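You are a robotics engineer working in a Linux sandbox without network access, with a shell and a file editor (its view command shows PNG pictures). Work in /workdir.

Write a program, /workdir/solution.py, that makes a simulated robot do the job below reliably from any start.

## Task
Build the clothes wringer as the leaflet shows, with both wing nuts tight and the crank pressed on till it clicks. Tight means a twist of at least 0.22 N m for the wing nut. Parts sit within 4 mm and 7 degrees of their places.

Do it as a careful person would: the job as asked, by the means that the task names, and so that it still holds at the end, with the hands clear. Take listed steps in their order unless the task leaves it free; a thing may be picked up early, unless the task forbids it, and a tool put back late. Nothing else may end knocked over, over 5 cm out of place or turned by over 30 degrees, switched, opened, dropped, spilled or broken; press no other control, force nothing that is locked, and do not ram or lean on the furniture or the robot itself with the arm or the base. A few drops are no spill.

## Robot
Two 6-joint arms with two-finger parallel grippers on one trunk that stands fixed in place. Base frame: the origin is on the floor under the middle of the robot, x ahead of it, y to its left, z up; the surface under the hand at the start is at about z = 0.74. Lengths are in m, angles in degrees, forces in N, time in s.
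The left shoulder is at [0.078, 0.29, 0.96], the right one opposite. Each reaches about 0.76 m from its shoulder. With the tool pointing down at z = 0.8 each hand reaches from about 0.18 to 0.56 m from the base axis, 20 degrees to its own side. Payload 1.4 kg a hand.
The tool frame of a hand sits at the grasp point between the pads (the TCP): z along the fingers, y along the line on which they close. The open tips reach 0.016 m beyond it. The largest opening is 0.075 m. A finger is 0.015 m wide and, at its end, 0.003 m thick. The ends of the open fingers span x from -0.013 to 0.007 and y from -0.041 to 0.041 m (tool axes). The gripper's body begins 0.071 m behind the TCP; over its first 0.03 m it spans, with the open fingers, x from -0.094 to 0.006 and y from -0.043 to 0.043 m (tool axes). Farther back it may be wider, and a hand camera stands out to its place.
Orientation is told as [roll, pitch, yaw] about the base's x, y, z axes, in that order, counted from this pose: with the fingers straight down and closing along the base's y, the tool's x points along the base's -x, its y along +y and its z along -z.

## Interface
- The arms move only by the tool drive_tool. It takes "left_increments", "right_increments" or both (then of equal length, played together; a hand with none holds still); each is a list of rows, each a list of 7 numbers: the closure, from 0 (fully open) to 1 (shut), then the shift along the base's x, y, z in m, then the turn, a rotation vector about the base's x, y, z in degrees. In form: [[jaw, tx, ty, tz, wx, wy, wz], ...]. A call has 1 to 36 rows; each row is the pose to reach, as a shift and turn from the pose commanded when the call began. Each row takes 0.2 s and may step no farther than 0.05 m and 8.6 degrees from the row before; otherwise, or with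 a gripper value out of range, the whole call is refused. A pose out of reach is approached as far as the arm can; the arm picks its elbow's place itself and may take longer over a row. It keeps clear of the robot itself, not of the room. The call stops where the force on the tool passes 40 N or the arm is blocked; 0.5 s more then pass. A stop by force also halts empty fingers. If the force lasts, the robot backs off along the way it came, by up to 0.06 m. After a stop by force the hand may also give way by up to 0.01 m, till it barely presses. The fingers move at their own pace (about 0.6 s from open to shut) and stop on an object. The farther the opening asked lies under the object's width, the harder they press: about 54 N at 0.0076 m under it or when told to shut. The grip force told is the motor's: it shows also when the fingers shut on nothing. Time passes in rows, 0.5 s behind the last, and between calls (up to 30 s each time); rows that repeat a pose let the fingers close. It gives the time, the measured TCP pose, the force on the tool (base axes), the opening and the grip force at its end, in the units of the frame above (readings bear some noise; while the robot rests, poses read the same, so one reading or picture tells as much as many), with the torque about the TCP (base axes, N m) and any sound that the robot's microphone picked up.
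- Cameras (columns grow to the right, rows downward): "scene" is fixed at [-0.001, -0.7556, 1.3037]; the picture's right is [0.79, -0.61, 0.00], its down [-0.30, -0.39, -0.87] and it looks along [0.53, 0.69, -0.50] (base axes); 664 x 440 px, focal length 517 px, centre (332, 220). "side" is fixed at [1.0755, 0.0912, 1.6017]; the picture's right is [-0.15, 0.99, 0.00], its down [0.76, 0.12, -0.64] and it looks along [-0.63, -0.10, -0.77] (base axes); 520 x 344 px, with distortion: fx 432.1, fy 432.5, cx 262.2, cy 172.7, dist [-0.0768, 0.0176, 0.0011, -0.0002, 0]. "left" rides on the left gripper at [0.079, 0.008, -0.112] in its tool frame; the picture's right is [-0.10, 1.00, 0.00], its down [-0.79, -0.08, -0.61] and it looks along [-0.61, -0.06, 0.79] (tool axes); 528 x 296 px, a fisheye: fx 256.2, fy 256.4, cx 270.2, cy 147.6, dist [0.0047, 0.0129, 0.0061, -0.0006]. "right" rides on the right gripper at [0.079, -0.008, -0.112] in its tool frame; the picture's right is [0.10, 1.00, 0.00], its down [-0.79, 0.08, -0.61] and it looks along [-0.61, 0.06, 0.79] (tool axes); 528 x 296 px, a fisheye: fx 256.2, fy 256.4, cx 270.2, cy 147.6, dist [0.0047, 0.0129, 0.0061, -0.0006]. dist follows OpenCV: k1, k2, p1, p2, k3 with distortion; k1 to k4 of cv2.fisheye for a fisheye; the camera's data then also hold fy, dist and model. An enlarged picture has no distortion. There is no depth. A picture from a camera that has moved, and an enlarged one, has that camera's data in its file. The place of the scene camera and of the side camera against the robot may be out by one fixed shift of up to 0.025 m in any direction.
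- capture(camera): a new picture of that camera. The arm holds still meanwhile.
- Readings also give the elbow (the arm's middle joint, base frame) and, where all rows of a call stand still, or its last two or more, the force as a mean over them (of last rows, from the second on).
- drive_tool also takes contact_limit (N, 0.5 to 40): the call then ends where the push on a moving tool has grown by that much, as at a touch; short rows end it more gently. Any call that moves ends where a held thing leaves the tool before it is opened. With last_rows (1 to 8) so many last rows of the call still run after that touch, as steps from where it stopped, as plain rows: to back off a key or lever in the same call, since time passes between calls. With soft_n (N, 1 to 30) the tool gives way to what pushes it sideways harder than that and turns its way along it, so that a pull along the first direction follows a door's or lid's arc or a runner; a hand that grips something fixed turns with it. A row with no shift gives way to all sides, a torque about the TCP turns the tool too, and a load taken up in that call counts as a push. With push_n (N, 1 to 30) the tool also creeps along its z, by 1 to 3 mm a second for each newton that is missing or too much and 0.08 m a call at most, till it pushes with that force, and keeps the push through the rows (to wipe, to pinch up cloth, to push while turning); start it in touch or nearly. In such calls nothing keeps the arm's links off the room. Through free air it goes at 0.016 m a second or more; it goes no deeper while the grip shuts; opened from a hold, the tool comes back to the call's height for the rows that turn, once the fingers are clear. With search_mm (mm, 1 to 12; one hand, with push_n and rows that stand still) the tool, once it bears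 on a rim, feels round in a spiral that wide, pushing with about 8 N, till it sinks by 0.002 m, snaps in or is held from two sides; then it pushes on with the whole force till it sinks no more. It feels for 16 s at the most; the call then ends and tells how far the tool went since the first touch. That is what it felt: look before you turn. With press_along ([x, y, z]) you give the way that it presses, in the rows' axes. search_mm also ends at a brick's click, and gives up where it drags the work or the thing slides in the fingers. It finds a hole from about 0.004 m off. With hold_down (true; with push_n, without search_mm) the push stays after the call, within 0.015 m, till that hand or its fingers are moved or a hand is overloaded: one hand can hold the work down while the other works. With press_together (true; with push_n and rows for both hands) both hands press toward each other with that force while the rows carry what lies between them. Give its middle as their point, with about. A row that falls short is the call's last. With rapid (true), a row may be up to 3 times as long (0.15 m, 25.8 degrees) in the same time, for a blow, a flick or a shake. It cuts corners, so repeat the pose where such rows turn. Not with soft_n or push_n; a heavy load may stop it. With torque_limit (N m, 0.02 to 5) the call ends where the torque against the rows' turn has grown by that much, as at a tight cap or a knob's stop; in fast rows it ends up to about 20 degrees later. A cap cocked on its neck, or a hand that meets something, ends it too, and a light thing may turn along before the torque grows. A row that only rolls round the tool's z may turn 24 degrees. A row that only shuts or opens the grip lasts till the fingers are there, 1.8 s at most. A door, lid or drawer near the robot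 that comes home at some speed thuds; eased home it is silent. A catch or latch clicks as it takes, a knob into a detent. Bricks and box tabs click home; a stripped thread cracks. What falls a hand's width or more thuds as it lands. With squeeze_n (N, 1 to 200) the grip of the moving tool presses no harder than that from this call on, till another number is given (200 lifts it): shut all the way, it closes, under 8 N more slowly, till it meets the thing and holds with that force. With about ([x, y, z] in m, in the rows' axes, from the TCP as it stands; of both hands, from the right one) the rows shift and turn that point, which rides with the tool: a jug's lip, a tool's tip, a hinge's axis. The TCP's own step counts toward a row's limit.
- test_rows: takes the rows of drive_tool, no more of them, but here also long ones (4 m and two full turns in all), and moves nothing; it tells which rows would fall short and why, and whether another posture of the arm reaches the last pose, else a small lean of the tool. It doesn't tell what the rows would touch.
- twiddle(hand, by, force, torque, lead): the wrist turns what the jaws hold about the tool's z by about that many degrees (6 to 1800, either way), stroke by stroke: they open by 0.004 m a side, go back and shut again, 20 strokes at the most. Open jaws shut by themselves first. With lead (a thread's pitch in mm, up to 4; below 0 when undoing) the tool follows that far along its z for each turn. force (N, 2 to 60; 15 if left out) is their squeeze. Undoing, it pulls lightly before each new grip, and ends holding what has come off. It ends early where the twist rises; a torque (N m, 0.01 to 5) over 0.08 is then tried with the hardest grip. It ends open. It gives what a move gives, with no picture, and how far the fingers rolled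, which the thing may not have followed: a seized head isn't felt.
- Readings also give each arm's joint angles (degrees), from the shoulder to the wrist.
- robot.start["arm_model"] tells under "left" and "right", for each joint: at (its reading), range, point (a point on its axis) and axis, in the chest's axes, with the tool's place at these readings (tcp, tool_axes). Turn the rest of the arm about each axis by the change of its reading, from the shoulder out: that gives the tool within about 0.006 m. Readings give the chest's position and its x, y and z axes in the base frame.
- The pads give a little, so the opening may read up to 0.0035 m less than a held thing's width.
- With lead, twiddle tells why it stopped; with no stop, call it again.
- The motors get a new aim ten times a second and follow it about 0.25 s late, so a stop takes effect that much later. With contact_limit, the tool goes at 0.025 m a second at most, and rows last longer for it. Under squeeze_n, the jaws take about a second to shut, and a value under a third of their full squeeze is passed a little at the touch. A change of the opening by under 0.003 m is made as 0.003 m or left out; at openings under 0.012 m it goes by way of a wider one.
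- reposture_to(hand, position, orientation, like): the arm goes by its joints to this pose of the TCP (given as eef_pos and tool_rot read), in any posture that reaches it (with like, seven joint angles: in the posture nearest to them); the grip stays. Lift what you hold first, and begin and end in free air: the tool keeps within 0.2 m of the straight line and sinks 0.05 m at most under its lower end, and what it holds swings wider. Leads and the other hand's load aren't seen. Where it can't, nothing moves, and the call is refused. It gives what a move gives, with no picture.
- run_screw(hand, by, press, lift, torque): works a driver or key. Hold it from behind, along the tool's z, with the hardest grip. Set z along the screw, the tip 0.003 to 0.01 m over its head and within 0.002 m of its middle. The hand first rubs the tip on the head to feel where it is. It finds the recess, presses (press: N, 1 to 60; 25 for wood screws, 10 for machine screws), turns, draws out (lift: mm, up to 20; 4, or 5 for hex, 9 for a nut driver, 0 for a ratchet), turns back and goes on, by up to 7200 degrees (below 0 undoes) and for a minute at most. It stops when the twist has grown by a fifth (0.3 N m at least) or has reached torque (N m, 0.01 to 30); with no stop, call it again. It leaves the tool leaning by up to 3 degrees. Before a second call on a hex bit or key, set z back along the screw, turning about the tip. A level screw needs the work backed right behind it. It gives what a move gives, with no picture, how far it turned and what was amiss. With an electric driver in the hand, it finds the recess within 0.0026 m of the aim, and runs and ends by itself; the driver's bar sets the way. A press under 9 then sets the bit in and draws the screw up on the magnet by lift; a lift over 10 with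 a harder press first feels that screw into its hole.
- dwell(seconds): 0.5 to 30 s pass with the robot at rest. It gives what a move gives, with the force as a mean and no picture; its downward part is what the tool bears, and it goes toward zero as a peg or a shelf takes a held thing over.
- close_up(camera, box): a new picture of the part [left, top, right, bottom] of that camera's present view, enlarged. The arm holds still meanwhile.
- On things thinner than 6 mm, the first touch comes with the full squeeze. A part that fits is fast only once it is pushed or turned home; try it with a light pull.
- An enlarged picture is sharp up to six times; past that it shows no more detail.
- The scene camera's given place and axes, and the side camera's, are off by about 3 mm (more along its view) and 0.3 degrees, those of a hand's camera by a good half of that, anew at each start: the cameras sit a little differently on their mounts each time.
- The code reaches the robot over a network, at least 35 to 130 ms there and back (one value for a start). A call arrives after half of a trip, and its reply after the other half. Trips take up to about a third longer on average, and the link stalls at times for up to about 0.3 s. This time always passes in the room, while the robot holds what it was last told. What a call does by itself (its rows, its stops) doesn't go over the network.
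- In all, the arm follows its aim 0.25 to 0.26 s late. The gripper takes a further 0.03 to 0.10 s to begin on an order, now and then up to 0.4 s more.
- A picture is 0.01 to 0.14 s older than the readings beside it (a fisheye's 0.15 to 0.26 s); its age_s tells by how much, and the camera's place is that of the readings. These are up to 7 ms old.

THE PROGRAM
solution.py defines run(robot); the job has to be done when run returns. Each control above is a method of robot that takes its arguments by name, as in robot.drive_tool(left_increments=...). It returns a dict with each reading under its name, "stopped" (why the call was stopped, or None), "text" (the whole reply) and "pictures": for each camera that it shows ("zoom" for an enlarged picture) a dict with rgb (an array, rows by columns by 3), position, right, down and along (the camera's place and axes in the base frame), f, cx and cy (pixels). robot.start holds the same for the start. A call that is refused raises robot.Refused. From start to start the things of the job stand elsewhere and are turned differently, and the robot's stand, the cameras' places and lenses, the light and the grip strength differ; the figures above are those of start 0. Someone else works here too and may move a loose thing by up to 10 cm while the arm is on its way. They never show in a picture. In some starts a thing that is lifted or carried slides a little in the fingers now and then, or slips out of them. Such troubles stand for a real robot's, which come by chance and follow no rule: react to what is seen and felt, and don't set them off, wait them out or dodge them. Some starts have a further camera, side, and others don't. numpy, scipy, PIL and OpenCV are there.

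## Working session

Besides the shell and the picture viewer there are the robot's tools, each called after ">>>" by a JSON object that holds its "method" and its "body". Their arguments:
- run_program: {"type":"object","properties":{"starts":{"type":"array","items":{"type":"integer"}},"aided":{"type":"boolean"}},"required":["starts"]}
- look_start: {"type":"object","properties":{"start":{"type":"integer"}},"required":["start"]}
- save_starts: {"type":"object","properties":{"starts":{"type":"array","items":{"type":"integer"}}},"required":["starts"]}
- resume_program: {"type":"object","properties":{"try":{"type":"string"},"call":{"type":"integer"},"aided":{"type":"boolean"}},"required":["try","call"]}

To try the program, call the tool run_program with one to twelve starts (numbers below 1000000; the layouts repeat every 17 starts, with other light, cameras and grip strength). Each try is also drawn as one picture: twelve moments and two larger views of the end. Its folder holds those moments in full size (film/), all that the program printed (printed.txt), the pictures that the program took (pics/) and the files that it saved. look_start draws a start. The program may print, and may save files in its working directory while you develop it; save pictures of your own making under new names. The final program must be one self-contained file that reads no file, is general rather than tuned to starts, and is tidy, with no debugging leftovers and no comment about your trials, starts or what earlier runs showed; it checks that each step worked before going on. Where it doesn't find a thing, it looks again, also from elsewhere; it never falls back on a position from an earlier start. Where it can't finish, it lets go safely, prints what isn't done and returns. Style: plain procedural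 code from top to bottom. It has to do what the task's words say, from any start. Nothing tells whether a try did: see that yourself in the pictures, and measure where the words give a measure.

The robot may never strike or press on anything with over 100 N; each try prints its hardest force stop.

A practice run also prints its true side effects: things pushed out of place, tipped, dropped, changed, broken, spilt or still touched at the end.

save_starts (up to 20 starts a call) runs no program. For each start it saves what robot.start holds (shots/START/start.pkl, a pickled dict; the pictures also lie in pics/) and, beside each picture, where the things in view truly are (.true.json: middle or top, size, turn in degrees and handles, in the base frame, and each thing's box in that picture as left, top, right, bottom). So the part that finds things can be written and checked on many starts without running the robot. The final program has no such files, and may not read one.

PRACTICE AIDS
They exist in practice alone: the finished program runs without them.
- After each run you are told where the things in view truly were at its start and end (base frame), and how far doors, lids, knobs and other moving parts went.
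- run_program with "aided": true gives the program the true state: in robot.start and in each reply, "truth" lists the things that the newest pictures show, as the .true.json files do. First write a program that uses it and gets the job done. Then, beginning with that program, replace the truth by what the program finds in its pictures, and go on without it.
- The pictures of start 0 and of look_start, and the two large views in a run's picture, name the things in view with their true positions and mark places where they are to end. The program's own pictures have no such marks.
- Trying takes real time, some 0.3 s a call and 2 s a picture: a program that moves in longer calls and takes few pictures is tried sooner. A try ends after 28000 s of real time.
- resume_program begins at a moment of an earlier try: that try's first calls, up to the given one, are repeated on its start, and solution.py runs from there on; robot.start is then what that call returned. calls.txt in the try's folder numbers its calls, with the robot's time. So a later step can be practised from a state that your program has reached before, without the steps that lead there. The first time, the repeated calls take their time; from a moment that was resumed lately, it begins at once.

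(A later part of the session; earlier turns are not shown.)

```bash
cd /workdir; ls dev; du -sh /workdir; cat dev/x10.py; cat dev/x11.py
```

```text
arm_err.py
arm_fit.py
armerr.pkl
build.py
cal_big.py
cal_board.py
cal_frame.py
cal_frame2.py
cal_pan.py
cal_small.py
cal_spring.py
cal_spring2.py
dims.py
dims2.py
dry.sh
e1.py
e2.py
e3.py
e4.py
e5.py
ex.py
fake.py
fake2.py
fing.py
fing2.py
fk.py
frameP.pkl
hook.py
hook2.py
ins.py
kin.py
kin_.py
lg.sh
ov.py
play.py
prune.py
se.py
sheet.py
sl.py
src_046
src_048
src_049
src_051
src_053
src_pre047
ss.py
st.py
stat.py
sub.py
sv.py
t1.py
t10.py
t11.py
t12.py
t13.py
t14.py
t15.py
t16.py
t17.py
t18.py
t19.py
t2.py
t20.py
t21.py
t22.py
t23.py
t24.py
t25.py
t3.py
t4.py
t5.py
t6.py
t7.py
t8.py
t9.py
tools.py
tri.py
x1.py
x10.py
x11.py
x2.py
x3.py
x4.py
x5.py
x6.py
x7.py
x8.py
x9.py
2.6G	/workdir
def experiment(robot):
    set_up(robot); cell.seats = leaflet_seats()
    find_frame(); survey(); fill(cell.seats[0])
    for a in cell.arms: park(a)
def experiment(robot):
    take_readings(robot.start)
    _wrap('nudge', lambda t: log('NUDGE', inF(middle_of(t))), lambda r, t: log(' nudged', inF(middle_of(t))))
    seat = cell.seats[13]
    for _ in range(10):
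        try:
            if held_things(): break
            advance(seat)
        except cell.mishaps as trouble:
            print(f'{seat.kind}: {trouble}'); seat.troubles += 1; recover(seat)
```

```bash
cd /workdir; wc -l src/*; cat src/95_job.py; cat src/90_fitting.py
```

```text
   203 src/10_geometry.py
   156 src/20_models.py
   208 src/30_vision.py
   205 src/40_arms.py
   274 src/50_motion.py
   185 src/60_sight.py
   265 src/65_search.py
   140 src/70_survey.py
   311 src/75_grips.py
    47 src/80_seats.py
   301 src/85_handling.py
   115 src/88_nuts.py
    91 src/89_crank.py
   289 src/90_fitting.py
   100 src/95_job.py
  2890 total


# ---------------------------------------------------------------- the job

MOST_TROUBLES = 11
MOST_STEPS = 40


def held_things():
    return [thing for arm in cell.arms for thing in held_by(arm)]


def look_for(seat):
    """Searches the table for a missing part. If it isn't there, it may be in its seat after all, which is checked next."""
    search(seat.kind)
    if lacking(seat.kind):
        seat.part, seat.troubles = make_thing(seat.kind, seat.goal, cell.frame), seat.troubles + 3
        cell.things.append(seat.part)
        raise RuntimeError(f'a {seat.kind} is missing')


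def advance(seat):
    """Takes the next step toward filling a seat."""
    if seat.part is not None:
        if seat.kind == 'wing nut':
            tighten(seat)
        if seat.kind == 'crank':
            press_crank(seat)
        seat.done = True
    elif held_things():
        carry_on(held_things()[0], seat)
    elif lacking(seat.kind):
        look_for(seat)
    else:
        if seat.kind == 'crank':
            find_shaft(seat)
        loose = [thing for thing in held_by(None) if thing.kind == seat.kind]
        on_frame = [thing for thing in loose if middle_of(thing)[2] > cell.table + 0.06]
        pick_up(*choose_pick(on_frame or loose, seat))


def recover(seat):
    """After a trouble, finds out how things stand. A part that keeps giving trouble is laid down, to be taken anew."""
    for arm in cell.arms:
        relax(arm)
        for thing in held_by(arm):
            check_hold(arm, thing)
            if seat.troubles % 3 == 0:
                put_away(arm, thing)
            else:
                pull_free(arm, thing)
        if not held_by(arm) and finger_room(arm) < 0.01 and seat.troubles % 4:
            let_go(arm, arm.width)
    regain_frame()
    if seat.part is not None:
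        check_seat(seat, [])


def fill(seat):
    """Fills a seat step by step, and goes on from where things are if a step goes wrong."""
    step = advance
    for arm in cell.arms:
        arm.tried = []
    for _ in range(MOST_STEPS):
        try:
            step(seat)
            step = advance
        except cell.mishaps as trouble:
            print(f'{seat.kind}: {trouble}')
            seat.troubles, step = seat.troubles + 1, recover
        if seat.done or seat.troubles > MOST_TROUBLES:
            break
    if not seat.done:
        raise RuntimeError(f'the {seat.kind} could not be fitted')


def clear_hand(arm):
    relax(arm)
    for thing in held_by(arm):
        put_away(arm, thing)
    park(arm)


def run(robot):
    set_up(robot)
    cell.seats = leaflet_seats()
    try:
        find_frame()
        survey()
        for seat in cell.seats:
            fill(seat)
    except cell.mishaps as trouble:
        print(f'Giving up: {trouble}')
    for arm in cell.arms:
        try:
            clear_hand(arm)
        except cell.mishaps as trouble:
            print(f'The {arm.name} hand is not clear: {trouble}')
    undone = [seat.kind for seat in cell.seats if not seat.done]
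    print('Not done: ' + ', '.join(undone) if undone else 'The wringer is built.')


# ---------------------------------------------------------------- fitting parts into their seats

FASTENERS = {'wing nut': 7 * MM, 'crank': 10 * MM}
PUSHES = {'grey roller': 2, 'cream roller': 2, 'drip pan': 3, 'bridge': 3, 'feed board': 4}
OVER_BEARINGS = 26 * MM


def site_points(seat, level):
    """The seat's sites with the part at that distance from its place."""
    return apply(cell.frame.pose, apply(seat.place, seat.sites) - level * seat.way)


def across(seat, vectors):
    """The two components, in the frame's axes, that lie across the seat's way."""
    return np.delete(vectors, np.abs(seat.way).argmax(), axis=-1)


def vagueness(seat, spread):
    """How large a spread of a site's place is against the seat's aim, and along the way against 2 mm."""
    axes = cell.frame.pose[:3, :3]
    sizes = np.sqrt(np.diag(axes.T @ spread[:3, :3] @ axes))
    return max(*across(seat, sizes) / seat.aim, sizes @ np.abs(seat.way) / (2 * MM))


def vantages(arm, thing, seat, level):
    """For near and far looks at a part before its seat: the points looked at, the distances, the sides and their costs.

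    A look costs the more, the less it would tell of how the part lies to its seat, and if it has been tried.
    """
    points, screens = site_points(seat, level), arm_bodies(other_arm(arm))
    sides = np.array(2 * directions((22, 40, 60, 78), 180 - arm.side * np.arange(-60, 121, 15)))
    far = np.arange(len(sides)) >= len(sides) / 2
    distances = 0.22 + 0.07 * far + 0.4 * np.ptp(points[:, 1])
    eyes = points.mean(0) + distances[:, None] * sides
    costs = sum((10 * (np.linalg.norm(eyes - eye, axis=1) < 0.12) for eye in seat.eyes), 3.0 * far)
    for point in points:
        belief = inverse(doubt_against_frame(thing, point) + spread_of(0.7 * MM, 0.3))
        for number, eye in enumerate(eyes):
            blur = sum(blur_from(eye, point, body, screens) for body in (cell.frame, thing))
            costs[number] += 25 * np.log(vagueness(seat, inverse(belief + inverse(blur)))) / len(points)
    return points, distances, sides, costs


def post_camera(arm, seat, looks, avoid=()):
    """Brings a hand's camera to the best of the looks that it can reach. Tells whether there was one."""
    posted = look_from(arm, *looks, avoid)
    seat.eyes += [eye_of(arm)] * posted
    return posted


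def post_watcher(arm, thing, seat, level):
    """Has the other hand watch the held part and the frame, out of the working hand's way. Tells whether it sees the frame."""
    watcher, last, seen = other_arm(arm), part_at(seat, seat.height) @ inverse(thing.pose), set()
    tools = [last, last @ pose(-0.06 * Z), shifted(last, 0.06 * Z)]
    if thing.kind == 'wing nut':
        tools += [about(cell.frame.pose @ seat.place, turn(Z, -angle)) @ last for angle in (STROKE / 2, STROKE)]
    avoid = [body for tool in tools for body in arm_bodies(arm, tool, 0.06)]
    for enough in (1.3, 1.8, np.inf):
        if not post_camera(watcher, seat, vantages(watcher, thing, seat, level), avoid):
            break
        seen = measure([watcher], thing, seat, level, 0.2) | measure([watcher], thing, seat, level)
        if len(seen) == 2 and all(vagueness(seat, doubt_against_frame(thing, point)) < enough for point in site_points(seat, level)):
            break
    return 'frame' in seen


def measure(cameras, thing, seat, level, radius=0.06):
    """Looks at the frame and the part at the seat's sites. Returns the kinds of those that were seen."""
    points = site_points(seat, level)
    seen = set()
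    for camera in cameras:
        screens = bodies_of([cell.frame]) + [body for arm in cell.arms for body in arm_bodies(arm)[:3]]
        shown = [point for point in points if in_lens(camera, point)[1] > 0
                 and screened(screens, eye_of(camera), point + block((-15, 15), (-15, 15), (5, 20)) * MM).mean() < 0.8]
        close = shown and radius < 0.1 and seat.kind != 'drip pan'
        for point, reach in [(point, radius) for point in shown] if close else [(points.mean(0), 0.2)]:
            view = snap(camera, point, reach)
            framed = observe(view, cell.frame, 6)
            seen |= {'frame'} if framed else set()
            seen |= {thing.kind} if observe(view, thing, bold=framed or thing.holder is not other_arm(camera)) else set()
    return seen


def part_at(seat, level):
    """The pose that is aimed at for the part at that distance from its place."""
    return cell.frame.pose @ shifted(seat.goal, seat.aside - level * seat.way)


def offsets(thing, seat, level):
    """How far the part's sites lie from where they are aimed at for a level, in the frame's axes."""
    symmetry = min(symmetries(thing.kind), key=lambda symmetry: gap(seat.place @ symmetry, seat.goal)[1])
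    sites = apply(inverse(symmetry), seat.sites)
    return (apply(place_of(thing), sites) - apply(part_at(seat, level), sites)) @ cell.frame.pose[:3, :3]


def level_of(thing, seat):
    """How far the part's hindmost site has still to go."""
    return (-offsets(thing, seat, 0) @ seat.way).max()


def line_up(arm, thing, seat, cameras, level):
    for attempt in range(6):
        tool = part_at(seat, level) @ inverse(thing.pose)
        if clearance(gripper(arm.width), tool[None], obstacles_for(thing))[0] < -MM:
            raise RuntimeError(f'the {thing.kind} has shifted in the fingers')
        settle(arm, tool, cell.frame.pose[:3, :3] @ seat.way)
        if attempt > 1 and gap(true_pose(arm), tool)[0] > 7 * MM:
            raise RuntimeError(f'something holds the {thing.kind} back')
        if thing.kind not in measure(cameras, thing, seat, level):
            check_hold(arm, thing)
        if (np.abs(across(seat, offsets(thing, seat, level))) < seat.aim).all():
            break


def rub(arm, thing, seat, radius):
    """Leads a part round a small circle while it bears lightly, so that it drops over its pins or between its ribs.

    It may turn between the pads meanwhile.
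    """
    tool = part_at(seat, min(seat.mouth - 5 * MM, level_of(thing, seat) - 4 * MM)) @ inverse(thing.pose)
    circle = [shifted(tool, radius * rot(Z, angle) @ X) for angle in range(0, 420, 30)]
    work(arm, circle + [tool] * 2, 0.002)
    cell.doubt += upset(thing) / 36


def ease_in(arm, thing, seat, cameras, level):
    """Moves the part on to a level, a large one with more pushes if it lags. Tells whether its guides have taken it."""
    way, taken = cell.frame.pose[:3, :3] @ seat.way, max(seat.mouth - 4 * MM, level + 2 * MM)
    for push in range(PUSHES.get(thing.kind, 1)):
        if push and 'roller' not in thing.kind and level_of(thing, seat) > seat.mouth - 4 * MM:
            rub(arm, thing, seat, (0.5 + 1.5 * push if thing.kind == 'feed board' else 2) * MM)
            work(arm, [part_at(seat, level) @ inverse(thing.pose)] * 2, 0.002)
        else:
            drive(arm, [shifted(arm.command, (level_of(thing, seat) - level) * way)] * 3, 0.002)
        measure(cameras, thing, seat, level)
        if level_of(thing, seat) < min(taken, level + (2 + 3 * (push > 0)) * MM):
            break
    if thing.kind == 'drip pan':
        return level_of(thing, seat) < seat.mouth and (np.abs(across(seat, offsets(thing, seat, level).mean(0))) < seat.aim).all()
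    if thing.kind == 'wing nut':
        return start_thread(arm, seat, part_at(seat, seat.height) @ inverse(thing.pose))
    if thing.kind == 'crank':
        return slide_on(arm, thing, seat, cameras)
    astray = thing.kind in PLANKS and (np.abs(across(seat, offsets(thing, seat, level) + seat.aside)) > 3.3 * seat.aim).any()
    return level_of(thing, seat) < taken and not astray


def slide_on(arm, crank, seat, cameras):
    """Pushes the held crank lightly along the shaft. Tells whether it got so far that it will hang there."""
    for force in (1.5, 3, 4.5, 6):
        if level_of(crank, seat) < seat.height:
            break
        arm.thrusts = [(crank.pose[:3, 3], force * cell.frame.pose[:3, 1])]
        drive(arm, [arm.command] * 3, 0.003)
        measure(cameras, crank, seat, seat.height)
    relax(arm)
    return level_of(crank, seat) < seat.height + 3 * MM


def lower(arm, distance):
    """Lowers a held part between its guides in short stretches, until it has gone so far or sticks."""
    start = true_pose(arm)
    for depth in np.linspace(0, distance, int(distance / 0.02) + 2)[1:]:
        target = shifted(start, -depth * Z)
        if work(arm, [target] * 2, 0.007) or gap(true_pose(arm), target)[0] > 0.008:
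            return relax(arm)


def insert(arm, thing, seat):
    """Lines the held part up before its seat, eases it in as far as the height of its release and lets go.

    If it lands on its guides instead, it is lifted and tried again, aimed a little aside and watched from elsewhere.
    """
    def tool(level):
        return part_at(seat, level) @ inverse(thing.pose)

    park(other_arm(arm))
    seat.aside, hover, entered = np.zeros(3), seat.mouth + 4 * MM, max(seat.height, seat.mouth - 0.01)
    arm.tried.append(tool(seat.height))
    travel(arm, tool(hover + 0.014))
    check_hold(arm, thing)
    seen = measure([arm], thing, seat, hover + 0.014)
    cameras = [arm] + [other_arm(arm)] * post_watcher(arm, thing, seat, hover + 0.014)
    if 'frame' not in seen and len(cameras) < 2:
        cell.doubt += upset(cell.frame)
        raise RuntimeError('the frame is not seen where it was')
    for attempt in range(5):
        line_up(arm, thing, seat, cameras, hover)
        if ease_in(arm, thing, seat, cameras, entered):
            break
        miss = offsets(thing, seat, hover).mean(0) * (1 - np.abs(seat.way))
        if thing.kind != 'drip pan':
            seat.aside = rot(seat.way, 120) @ seat.aside if attempt else -seat.aim.mean() * unit(miss)
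        glide(arm, shifted(true_pose(arm), -0.015 * cell.frame.pose[:3, :3] @ seat.way), pace=0.005)
        check_hold(arm, thing)
        if attempt % 2 == (thing.kind not in PLANKS):
            cameras = [arm] + [other_arm(arm)] * post_watcher(arm, thing, seat, level_of(thing, seat))
    else:
        raise RuntimeError(f'the {thing.kind} does not go in')
    seat.aside = np.zeros(3)
    if 'roller' in thing.kind:
        lower(arm, level_of(thing, seat) - OVER_BEARINGS - 0.014)
        line_up(arm, thing, seat, cameras, OVER_BEARINGS)
        entered = OVER_BEARINGS
    if seat.height < entered and thing.kind != 'crank':
        lower(arm, np.clip(level_of(thing, seat), entered - 5 * MM, entered + 3 * MM) - seat.height)
    if thing.borne > 2:
        thing.borne = 0.0
        limit_sag(arm)
        drive(arm, [arm.command] * 2, 0.004)
    hand_over(thing, cell.frame)
    if thing.kind in FASTENERS:
        seat.goal = pose(seat.place[:3, 3], thing.pose[:3, :3])
    else:
        thing.pose = seat.goal = min(seat.place @ symmetries(thing.kind), key=lambda place: gap(place, seat.goal)[1])
    seat.part = thing
    let_go(arm, thing.width)
    check_seat(seat, cameras)


def sits(seat, cameras):
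    """Whether the cameras show the part in its seat; a fastener need only be started."""
    thing, rest = seat.part, FASTENERS.get(seat.kind, 0)
    thing.pose = shifted(seat.goal, -rest / 2 * seat.way)
    doubt = 1.5 * MM + np.abs(seat.way) * rest / 3
    if thing.kind == 'wing nut':
        seen = any([look_at_nut(camera, thing, doubt) for camera in cameras])
    else:
        take_up(thing, doubt, 1.5)
        seen = thing.kind in measure(cameras, thing, seat, rest / 2)
    upright = 'roller' in thing.kind or rest or abs(thing.pose[2, 2]) > np.cos(np.radians(6))
    shift = apply(thing.pose, thing.model.centre) - apply(seat.goal, thing.model.centre) if not rest else offsets(thing, seat, 0)[0]
    return (seen and upright and -3 * MM < level_of(thing, seat) < rest + 2.5 * MM
            and np.linalg.norm(across(seat, shift)) < (3 if thing.kind == 'drip pan' else 3.8) * MM
            and np.abs(across(seat, offsets(thing, seat, 0))).max() < 6 * MM)


def find_stray(thing, seat, views):
    """Gives a part the pose in which it has stuck in its guides, or in which a plank has come to lie by its pins.

    Tells whether there is such a pose.
    """
    def evidence(level):
        thing.pose = shifted(seat.goal, -level * seat.way)
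        take_up(thing, 4 * MM, min(8, 0.4 / thing.model.size))
        return sum(fit_in(view, thing, cell.doubt).evidence for view in views)

    if thing.kind not in PLANKS:
        evidence(max(np.arange(0, seat.mouth + 0.012, 0.008), key=evidence))
        return True
    known, middle = parts_known(but=thing), apply(cell.frame.pose, seat.place[:3, 3])
    rotations = [cell.frame.pose[:3, :3] @ rot(Z, yaw) @ rot(X, tilt) @ rot(Y, lean)
                 for yaw, tilt, lean in block((-4, 0, 4), (-3, 0, 3), range(-54, 55, 18))]
    finds = [weigh(led_by(view, views), thing.kind, place, known) for view in views for level in middle[2] + np.array([0, 0.012])
             for place in candidates(view, thing.kind, rotations, level, middle[:2] - 0.05, middle[:2] + 0.05, known, 4)]
    best = max(finds, key=lambda find: find.evidence)
    thing.pose = inverse(cell.frame.pose) @ best.place
    take_up(thing, MM, 1)
    return best.evidence > 30


def check_seat(seat, cameras):
    """Makes sure that the part sits, if need be by looks from elsewhere. If it doesn't, it is a loose part again."""
    if cameras and sits(seat, cameras):
        return
    thing, views, times_high = seat.part, [], 0
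    arm = cell.arms[int(seat.place[1, 3] < 0)]
    for arm in (arm, arm, other_arm(arm)):
        thing.pose = shifted(seat.goal, -seat.mouth * seat.way)
        park(other_arm(arm))
        thing.pose = seat.goal
        take_up(thing, 4 * MM, 2)
        looks = vantages(arm, thing, seat, 0)
        thing.pose = shifted(seat.goal, -seat.mouth * seat.way)
        if post_camera(arm, seat, looks):
            views.append(snap(arm, site_points(seat, seat.mouth / 2).mean(0), thing.model.size + seat.mouth / 2 + 0.03))
            observe(views[-1], cell.frame, 6)
            if sits(seat, [arm]):
                return
            times_high += level_of(thing, seat) > FASTENERS.get(seat.kind, 5 * MM) + 4 * MM
        if times_high > 1:
            break
    seat.part = None
    if not (views and find_stray(thing, seat, views) and sum(observe(view, thing, 8) for view in views)):
        lose(thing, 'is not in its seat')
    hand_over(thing, None)
    raise RuntimeError(f'the {thing.kind} sits amiss')
```

```bash
cd /workdir; cat dev/build.py; cat dev/prune.py; cat src/85_handling.py; python3 dev/build.py x10.py; python3 -c "import ast;ast.parse(open('solution.py').read())"
```

```text
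import sys,glob
# usage: build.py final | [experiment.py] [resume-checkpoint]
src=''.join(open(f).read() for f in sorted(glob.glob('/workdir/src/*.py')))
args=sys.argv[1:]
if args!=['final']:
    src+=open('/workdir/dev/hook.py').read()+open('/workdir/dev/hook2.py').read()
    ck=[a for a in args if ':' in a];R=None
    if ck:
        run,n=ck[0].split(':');R=glob.glob('/workdir/runs/%s*/st/*%04d.pkl'%(run,int(n)));R=sorted(R)[-1];print(R)
    src+=f'RESUME={R!r}\n'
    for a in args:
        if a.endswith('.py'): src+=open('/workdir/dev/'+a).read()
compile(src,'solution.py','exec');open('/workdir/solution.py','w').write(src)
# prune.py RUN : keeps only the states near troubles
import sys,glob,re,os,shutil
for d in glob.glob(f'/workdir/runs/{sys.argv[1]}*'):
    last=0;keep=[]
    for l in open(d+'/out.txt'):
        m=re.match(r'\[(\d+) ',l)
        if m: last=int(m[1])
        elif re.match('[a-z ]+: ',l): keep.append(last)
    keep+= [int(a.split(':')[1]) for a in sys.argv[2:] if d.endswith('start'+a.split(':')[0])]
    for f in glob.glob(d+'/st/[0-9]*.pkl'):
        n=int(f[-8:-4])
        if not any(k-45<n<k+25 for k in keep): os.remove(f)
    shutil.rmtree(d+'/pics',ignore_errors=True)


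# ---------------------------------------------------------------- taking and passing on

def middle_of(thing):
    return apply(place_of(thing), thing.model.centre)


def in_fingers(thing):
    return thing.holder in cell.arms and thing.holder.width > max(thing.width - 5 * MM, 0.6 * MM)


def lose(thing, why):
    """Gives up on a part's pose, to look for the part anew, unless a hand still has it."""
    if not in_fingers(thing):
        forget(thing)
    raise RuntimeError(f'the {thing.kind} {why}')


def likeness(view, thing, model, place):
    screens = bodies_of(other for other in cell.things if other is not thing)
    fit = register(view, (model, place), middle_of(thing), spread_of(4 * MM, 3), screens, 2)
    return fit.count * (fit.score - 0.2)


def find_spin(view, thing):
    """Gives a spring the coil whose spin about its axis fits its close views best."""
    thing.spins += [likeness(view, thing, coil, thing.pose) for coil in COILS]
    thing.model = COILS[np.argmax(2 * thing.spins + np.roll(thing.spins, 1) + np.roll(thing.spins, -1))]


def find_side(view, thing):
    """Finds out on which wing a nut rests, or which way up a bottom bearing is; these look much alike."""
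    turns = [turn(Z, 38), turn(Z, -38)] if thing.kind == 'wing nut' else [about(pose(thing.model.centre), turn(X, 180))]
    place = max((thing.pose @ motion for motion in turns), key=lambda place: likeness(view, thing, thing.model, place))
    if likeness(view, thing, thing.model, place) > likeness(view, thing, thing.model, thing.pose) + 5:
        thing.pose = place


def look_at_grip(arm, thing):
    """Looks at the part where the fingers are, or are going. Tells whether it is there."""
    if thing.kind in SMALL_PARTS:
        view = snap(arm, middle_of(thing), 0.05)
    else:
        view = snap(arm, apply(true_pose(arm), 0.02 * Z), 0.08 if thing.kind == 'crank' else 0.2)
    if thing.kind == 'spring' and thing.holder is None:
        find_spin(view, thing)
    if thing.kind in ('wing nut', 'bottom bearing') and thing.holder is None:
        find_side(view, thing)
    return observe(view, thing)


def open_jaws(arm, tool, width):
    """Opens the jaws beyond a width, as far as they would have room at a pose."""
    def room(opening):
        return clearance(gripper(opening), tool[None], surroundings(arm))[0]

    opening = width + 2 * SLACK + MM
    while opening < width + 0.022 and room(opening + 3 * MM) > min(2.5 * MM, room(opening) + 0.5 * MM):
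        opening += 3 * MM
    set_jaws(arm, opening)


def way_in(arm, tool):
    """The shift, in tool axes, from which the open hand best comes to a pose: in its fingers' plane, with most room."""
    up = unit(tool[2, :3] * (1, 0, 1))
    shifts = [length * way for length in (0.07, 0.05) for way in (-Z, unit(up - Z), up)]
    merits = []
    for shift in shifts:
        postures = postures_for(arm, tool @ pose(np.outer((1, 0.75, 0.5, 0.25), shift)))
        room = np.minimum(room_along(arm, postures), (0.01, 0.007, 0.004, 0.003))
        merits.append(room.sum() + MM * min(leeway(postures).min() - 2, 0) - 0.3 * MM * len(merits))
    return shifts[np.argmax(merits)]


def take(arm, thing, grip):
    """Brings the open hand to a grip on a part, looking at the part on the way, and shuts it.

    It stops short if the part turns out to lie so differently that the grip has to be chosen anew. Tells whether it took it.
    """
    def tool(share):
        return place_of(thing) @ grip.poses[0] @ pose(share * back)

    width, back = grip.widths[0], -Z
    arm.tried.append(tool(0))
    open_jaws(arm, tool(0), width)
    back = way_in(arm, tool(0))
    travel(arm, tool(1))
    if thing.holder in cell.arms:
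        take_up(thing, 1.5 * MM, 1)
    else:
        take_up(thing, 4 * MM, 3 if thing.kind in SMALL_PARTS else (0.5, 0.5, 1.5))
    for share, pace, leave in ((0.028 / np.linalg.norm(back), 0.012, 0.02), (0, 0.007, 0.012), (0, 0.007, 0.006)):
        aimed = tool(0)
        between_fingers = gap(true_pose(arm), aimed)[0] < 0.01
        if not (look_at_grip(arm, thing) or between_fingers or hidden_from(arm, thing)):
            draw_back(arm)
            lose(thing, 'is not where it was')
        length, angle = gap(tool(0), aimed)
        if length > leave or angle > 800 * leave:
            draw_back(arm)
            return False
        if gap(true_pose(arm), tool(share))[0] > 1.5 * MM:
            glide(arm, tool(share), pace=pace)
    shift, spin = difference(inverse(tool(0)) @ true_pose(arm), np.eye(4))
    set_jaws(arm, 0)
    if not width - 4.5 * MM < arm.width < width + 3 * MM or arm.width < 0.6 * MM:
        found = arm.width
        let_go(arm, found)
        lose(thing, f'was missed by the fingers, which shut to {found / MM:.0f} mm')
    thing.holder, thing.width, thing.borne = arm, width, 0.0
    thing.pose = thing.as_taken = inverse(grip.poses[0] @ pose(shift * (1, 0, 1), rot(spin * Y)))
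    return True


def let_go(arm, width):
    """Opens the jaws and draws back. Jaws that have shut on nothing stay shut, or they might spread inside something."""
    if width > 0.6 * MM:
        open_jaws(arm, true_pose(arm), width)
    draw_back(arm)
    if finger_room(arm) < 4 * MM:
        draw_back(arm)


def finger_room(arm):
    return clearance(gripper(arm.width)[:2], true_pose(arm)[None], surroundings(arm))[0]


def draw_back(arm):
    """Draws the hand back in its fingers' plane, by the roomiest of some straight ways, until it is clear.

    The wrist may rise on the way, where the robot's platform is behind it.
    """
    tool = true_pose(arm)
    back, side, options, steps = -tool[:3, 2], tool[:3, 0], [], np.arange(1, 13)
    ways = unit(np.array([back, Z + back, Z, Z - X, back - X, -X, back + side, back - side]))
    ways -= np.outer(ways @ tool[:3, 1], tool[:3, 1])
    for way in unit(ways[np.linalg.norm(ways, axis=1) > 0.6]):
        for rising in (0, 1.2, 2.5):
            run = moved(tool, np.outer(0.008 * steps, way), np.outer(rising * steps, np.cross(back, Z)))
            postures = postures_for(arm, run)
            room = np.minimum(room_along(arm, postures), 4 * clearance(gripper(arm.width), run, [(STAND, np.eye(4))]))
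            room += 3 * MM * (leeway(postures) - 1).clip(None, 0)
            for count in steps[2:]:
                tightness = ((room[:count] - 5 * MM).clip(None, 0) ** 2).sum() / MM
                options.append((tightness + 8 * max(0.013 - room[count - 1], 0) + 2 * MM * count + 0.015 * rising, run[count - 1]))
    glide(arm, min(options, key=lambda option: option[0])[1], pace=0.008)


def hidden_from(arm, thing):
    """Whether the fingers and other things hide most of a part from the hand's camera."""
    screens = bodies_of(other for other in cell.things if other is not thing) + cell.fixtures + arm_bodies(arm)[:2]
    return screened(screens, eye_of(arm), apply(place_of(thing), thing.model.points[::5])).mean() > 0.45


def check_hold(arm, thing):
    """Makes sure that the part is in the hand, and measures how it sits there. One that can't be made out is laid down."""
    if not in_fingers(thing):
        lose(thing, 'has slipped out of the fingers')
    cell.subject = thing
    for thing.pose, scale in ((thing.pose, 1), (thing.pose, 4), (thing.as_taken, 2)):
        set_doubt(SUBJECT_ERRORS, scale ** 2 * spread_of((1.5 * MM, 0.5 * MM, 1.5 * MM), (1, 4, 1), thing.pose[:3, :3].T))
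        if hidden_from(arm, thing) or look_at_grip(arm, thing):
            return
    put_away(arm, thing)
    lose(thing, 'is not seen in the hand')


def guiding_seat(thing):
    """The seat in whose guides a part is, if there is one."""
    for seat in cell.seats:
        if seat.kind == thing.kind:
            offset = offsets(thing, seat, 0).mean(0)
            if np.linalg.norm(across(seat, offset)) < 0.02 and abs(offset @ seat.way) < seat.mouth:
                return seat
    return None


def pull_free(arm, thing):
    """Draws a held part some way out of the guides in which it is. If it is stuck there, the hand lets go of it."""
    seat, start = guiding_seat(thing), true_pose(arm)
    if seat is not None:
        work(arm, [shifted(start, -0.025 * cell.frame.pose[:3, :3] @ seat.way)] * 2, 0.006)
        relax(arm)
        if in_fingers(thing) and gap(true_pose(arm), start)[0] < 0.01:
            hand_over(thing, None)
            let_go(arm, thing.width)
            raise RuntimeError(f'the {thing.kind} is stuck in its guides')


def pick_up(arm, thing, grip):
    park(other_arm(arm))
    if take(arm, thing, grip):
        thing.borne, thing.home = WEIGHTS.get(thing.kind, 0.0), place_of(thing)
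        if guiding_seat(thing) is None:
            glide(arm, shifted(true_pose(arm), 0.04 * Z), pace=0.012)
        pull_free(arm, thing)
        check_hold(arm, thing)


def set_down(arm, thing, place):
    """Sets a small part down so that it touches the board before the jaws open."""
    sinking = apply(place, thing.model.corners)[:, 2].min() - cell.table - BOARD + 1.5 * MM
    park(other_arm(arm))
    travel(arm, shifted(place @ inverse(thing.pose), 0.02 * Z))
    check_hold(arm, thing)
    glide(arm, shifted(place @ inverse(thing.pose), -sinking * Z), pace=0.005)
    thing.pose, thing.holder = place, None
    let_go(arm, thing.width)
    thing.pose = resting(thing.kind, rot(Z, yaw_of(place)), place[:, 3], cell.table + BOARD)


def put_away(arm, thing, elsewhere=False):
    """Lays a held part down where it was taken from, or else as it hangs at the nearest free spot of the table.

    Elsewhere means turned and nearer to the arm, so that other grips come into reach.
    """
    pull_free(arm, thing)
    movers, tool = gripper(arm.width + 0.02) + [(thing.model, thing.pose)], true_pose(arm)
    level = tool[2, 3] - height_of(movers, tool[None])[0] + cell.table + BOARD + 3 * MM
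    spots = block(np.arange(0.3, 0.52, 0.04), np.arange(-0.56, 0.6, 0.04), (level,))
    tools = np.vstack([pose(spots, rotation) for rotation in turned([tool[:3, :3]], -90, 91, 30)])
    tools = tools[(leeway(postures_for(arm, tools)) > 3) & ((tools @ thing.pose)[:, 0] @ (*thing.model.centre, 1) > near_limit())]
    tools = tools[clearance(movers, tools, surroundings(arm), 0.02) > 0.015]
    homes = shifted(thing.home @ symmetries(thing.kind), MM * Z)
    costs = costs_at(arm, grip_on(thing), homes, obstacles_for(thing), cell.table)[0]
    homes = homes[likely(costs, 2 * (thing.home[2, 3] < cell.table + 0.06 and not elsewhere))] @ inverse(thing.pose)
    if elsewhere:
        tool = moved(tool, (arm.foot - tool[:3, 3]) / 4, -90 * arm.side * Z)
    for goal in [*homes, *sorted(tools, key=lambda goal: np.dot(gap(goal, tool), (1, 0.002)))[:5]]:
        postures = route(arm, goal, 400)
        if postures is not None:
            travel(arm, goal, postures)
            hand_over(thing, None)
            return let_go(arm, thing.width)
    raise RuntimeError(f'there is no place to lay the {thing.kind} down')


def nudge(thing):
    """Sweeps a part that no hand can grip a little way toward open ground, with the shut fingertips."""
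    def tips(way):
        """Where they begin and end, just above the boards."""
        level = max(apply(thing.pose, thing.model.corners)[:, 2].min(), cell.table + BOARD) + 3 * MM
        return pose(np.r_[middle_of(thing)[:2], level] + np.outer((-thing.model.size - 8 * MM, 0.015), way))

    leans = np.array([tool_pose(0 * Z, tilt, yaw, roll) for tilt, yaw, roll in block((0, 15, 30), range(-90, 91, 45), range(0, 360, 30))])
    holds = SimpleNamespace(poses=leans @ pose(-FINGERTIPS), widths=np.zeros(len(leans)))
    obstacles, options = obstacles_for(thing), []
    above_boards = middle_of(thing)[2] > cell.table + BOARD + 2 * MM
    barriers = parts_known(but=thing) + cell.fixtures if above_boards else obstacles
    for way in directions((90,), range(0, 360, 30)):
        room = clearance(bodies_of([thing]), pose(np.outer((0.015, 0.03), way)), barriers, 0.05).min()
        remoteness = abs(middle_of(thing)[0] + 0.03 * way[0] - 0.38)
        for arm in cell.arms if room > 0 else ():
            costs = sum(costs_at(arm, holds, place[None], bodies, cell.table + BOARD)[:, 0]
                        for place, bodies in zip(tips(way), (obstacles + bodies_of([thing]), obstacles)))
            options.append((costs.min() + 0.05 / room + 100 * remoteness, arm, way, holds.poses[costs.argmin()]))
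    cost, arm, way, hold = min(options, key=lambda option: option[0], default=(np.inf, None, None, None))
    if cost < np.inf:
        park(other_arm(arm))
        set_jaws(arm, 0)
        travel(arm, shifted(tips(way)[0] @ hold, 0.04 * Z))
        take_up(thing, 4 * MM, 3)
        observe(snap(arm, middle_of(thing), 0.05), thing)
        start, end = tips(way) @ hold
        arm.tried.append(start)
        glide(arm, start, pace=0.007)
        work(arm, [end] * 2, 0.004)
        thing.pose = shifted(thing.pose, 0.03 * way)
        relax(arm)
        draw_back(arm)


def pass_on(arm, thing, place, grip):
    taker, width = other_arm(arm), thing.width
    park(taker)
    travel(arm, place @ inverse(thing.pose))
    check_hold(arm, thing)
    if take(taker, thing, grip):
        thing.borne = WEIGHTS.get(thing.kind, 0.0)
        drive(taker, [taker.command])
        let_go(arm, width)
        park(arm)
        check_hold(taker, thing)


def carry_on(thing, seat):
    """Takes a held part one step nearer to its seat: into it, to the other hand, or down for a better grip."""
    arm, grip = thing.holder, grip_on(thing)
    (direct,), (seat.goal,), (seat.height,) = seat_costs(arm, thing, grip, seat)
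    if direct > 6:
        onward = onward_costs(thing, seat)
        (staged,), stage = ways_by_stage(arm, thing, grip, onward)
        (passed,), meeting, takes = ways_by_hand(arm, thing, grip, onward)
        if passed < min(direct - 2, staged):
            return pass_on(arm, thing, meeting[0], takes[0])
        if staged < direct - 2:
            return set_down(arm, thing, stage[0])
    if direct == np.inf:
        return put_away(arm, thing, thing.kind in SMALL_PARTS)
    return insert(arm, thing, seat)
```

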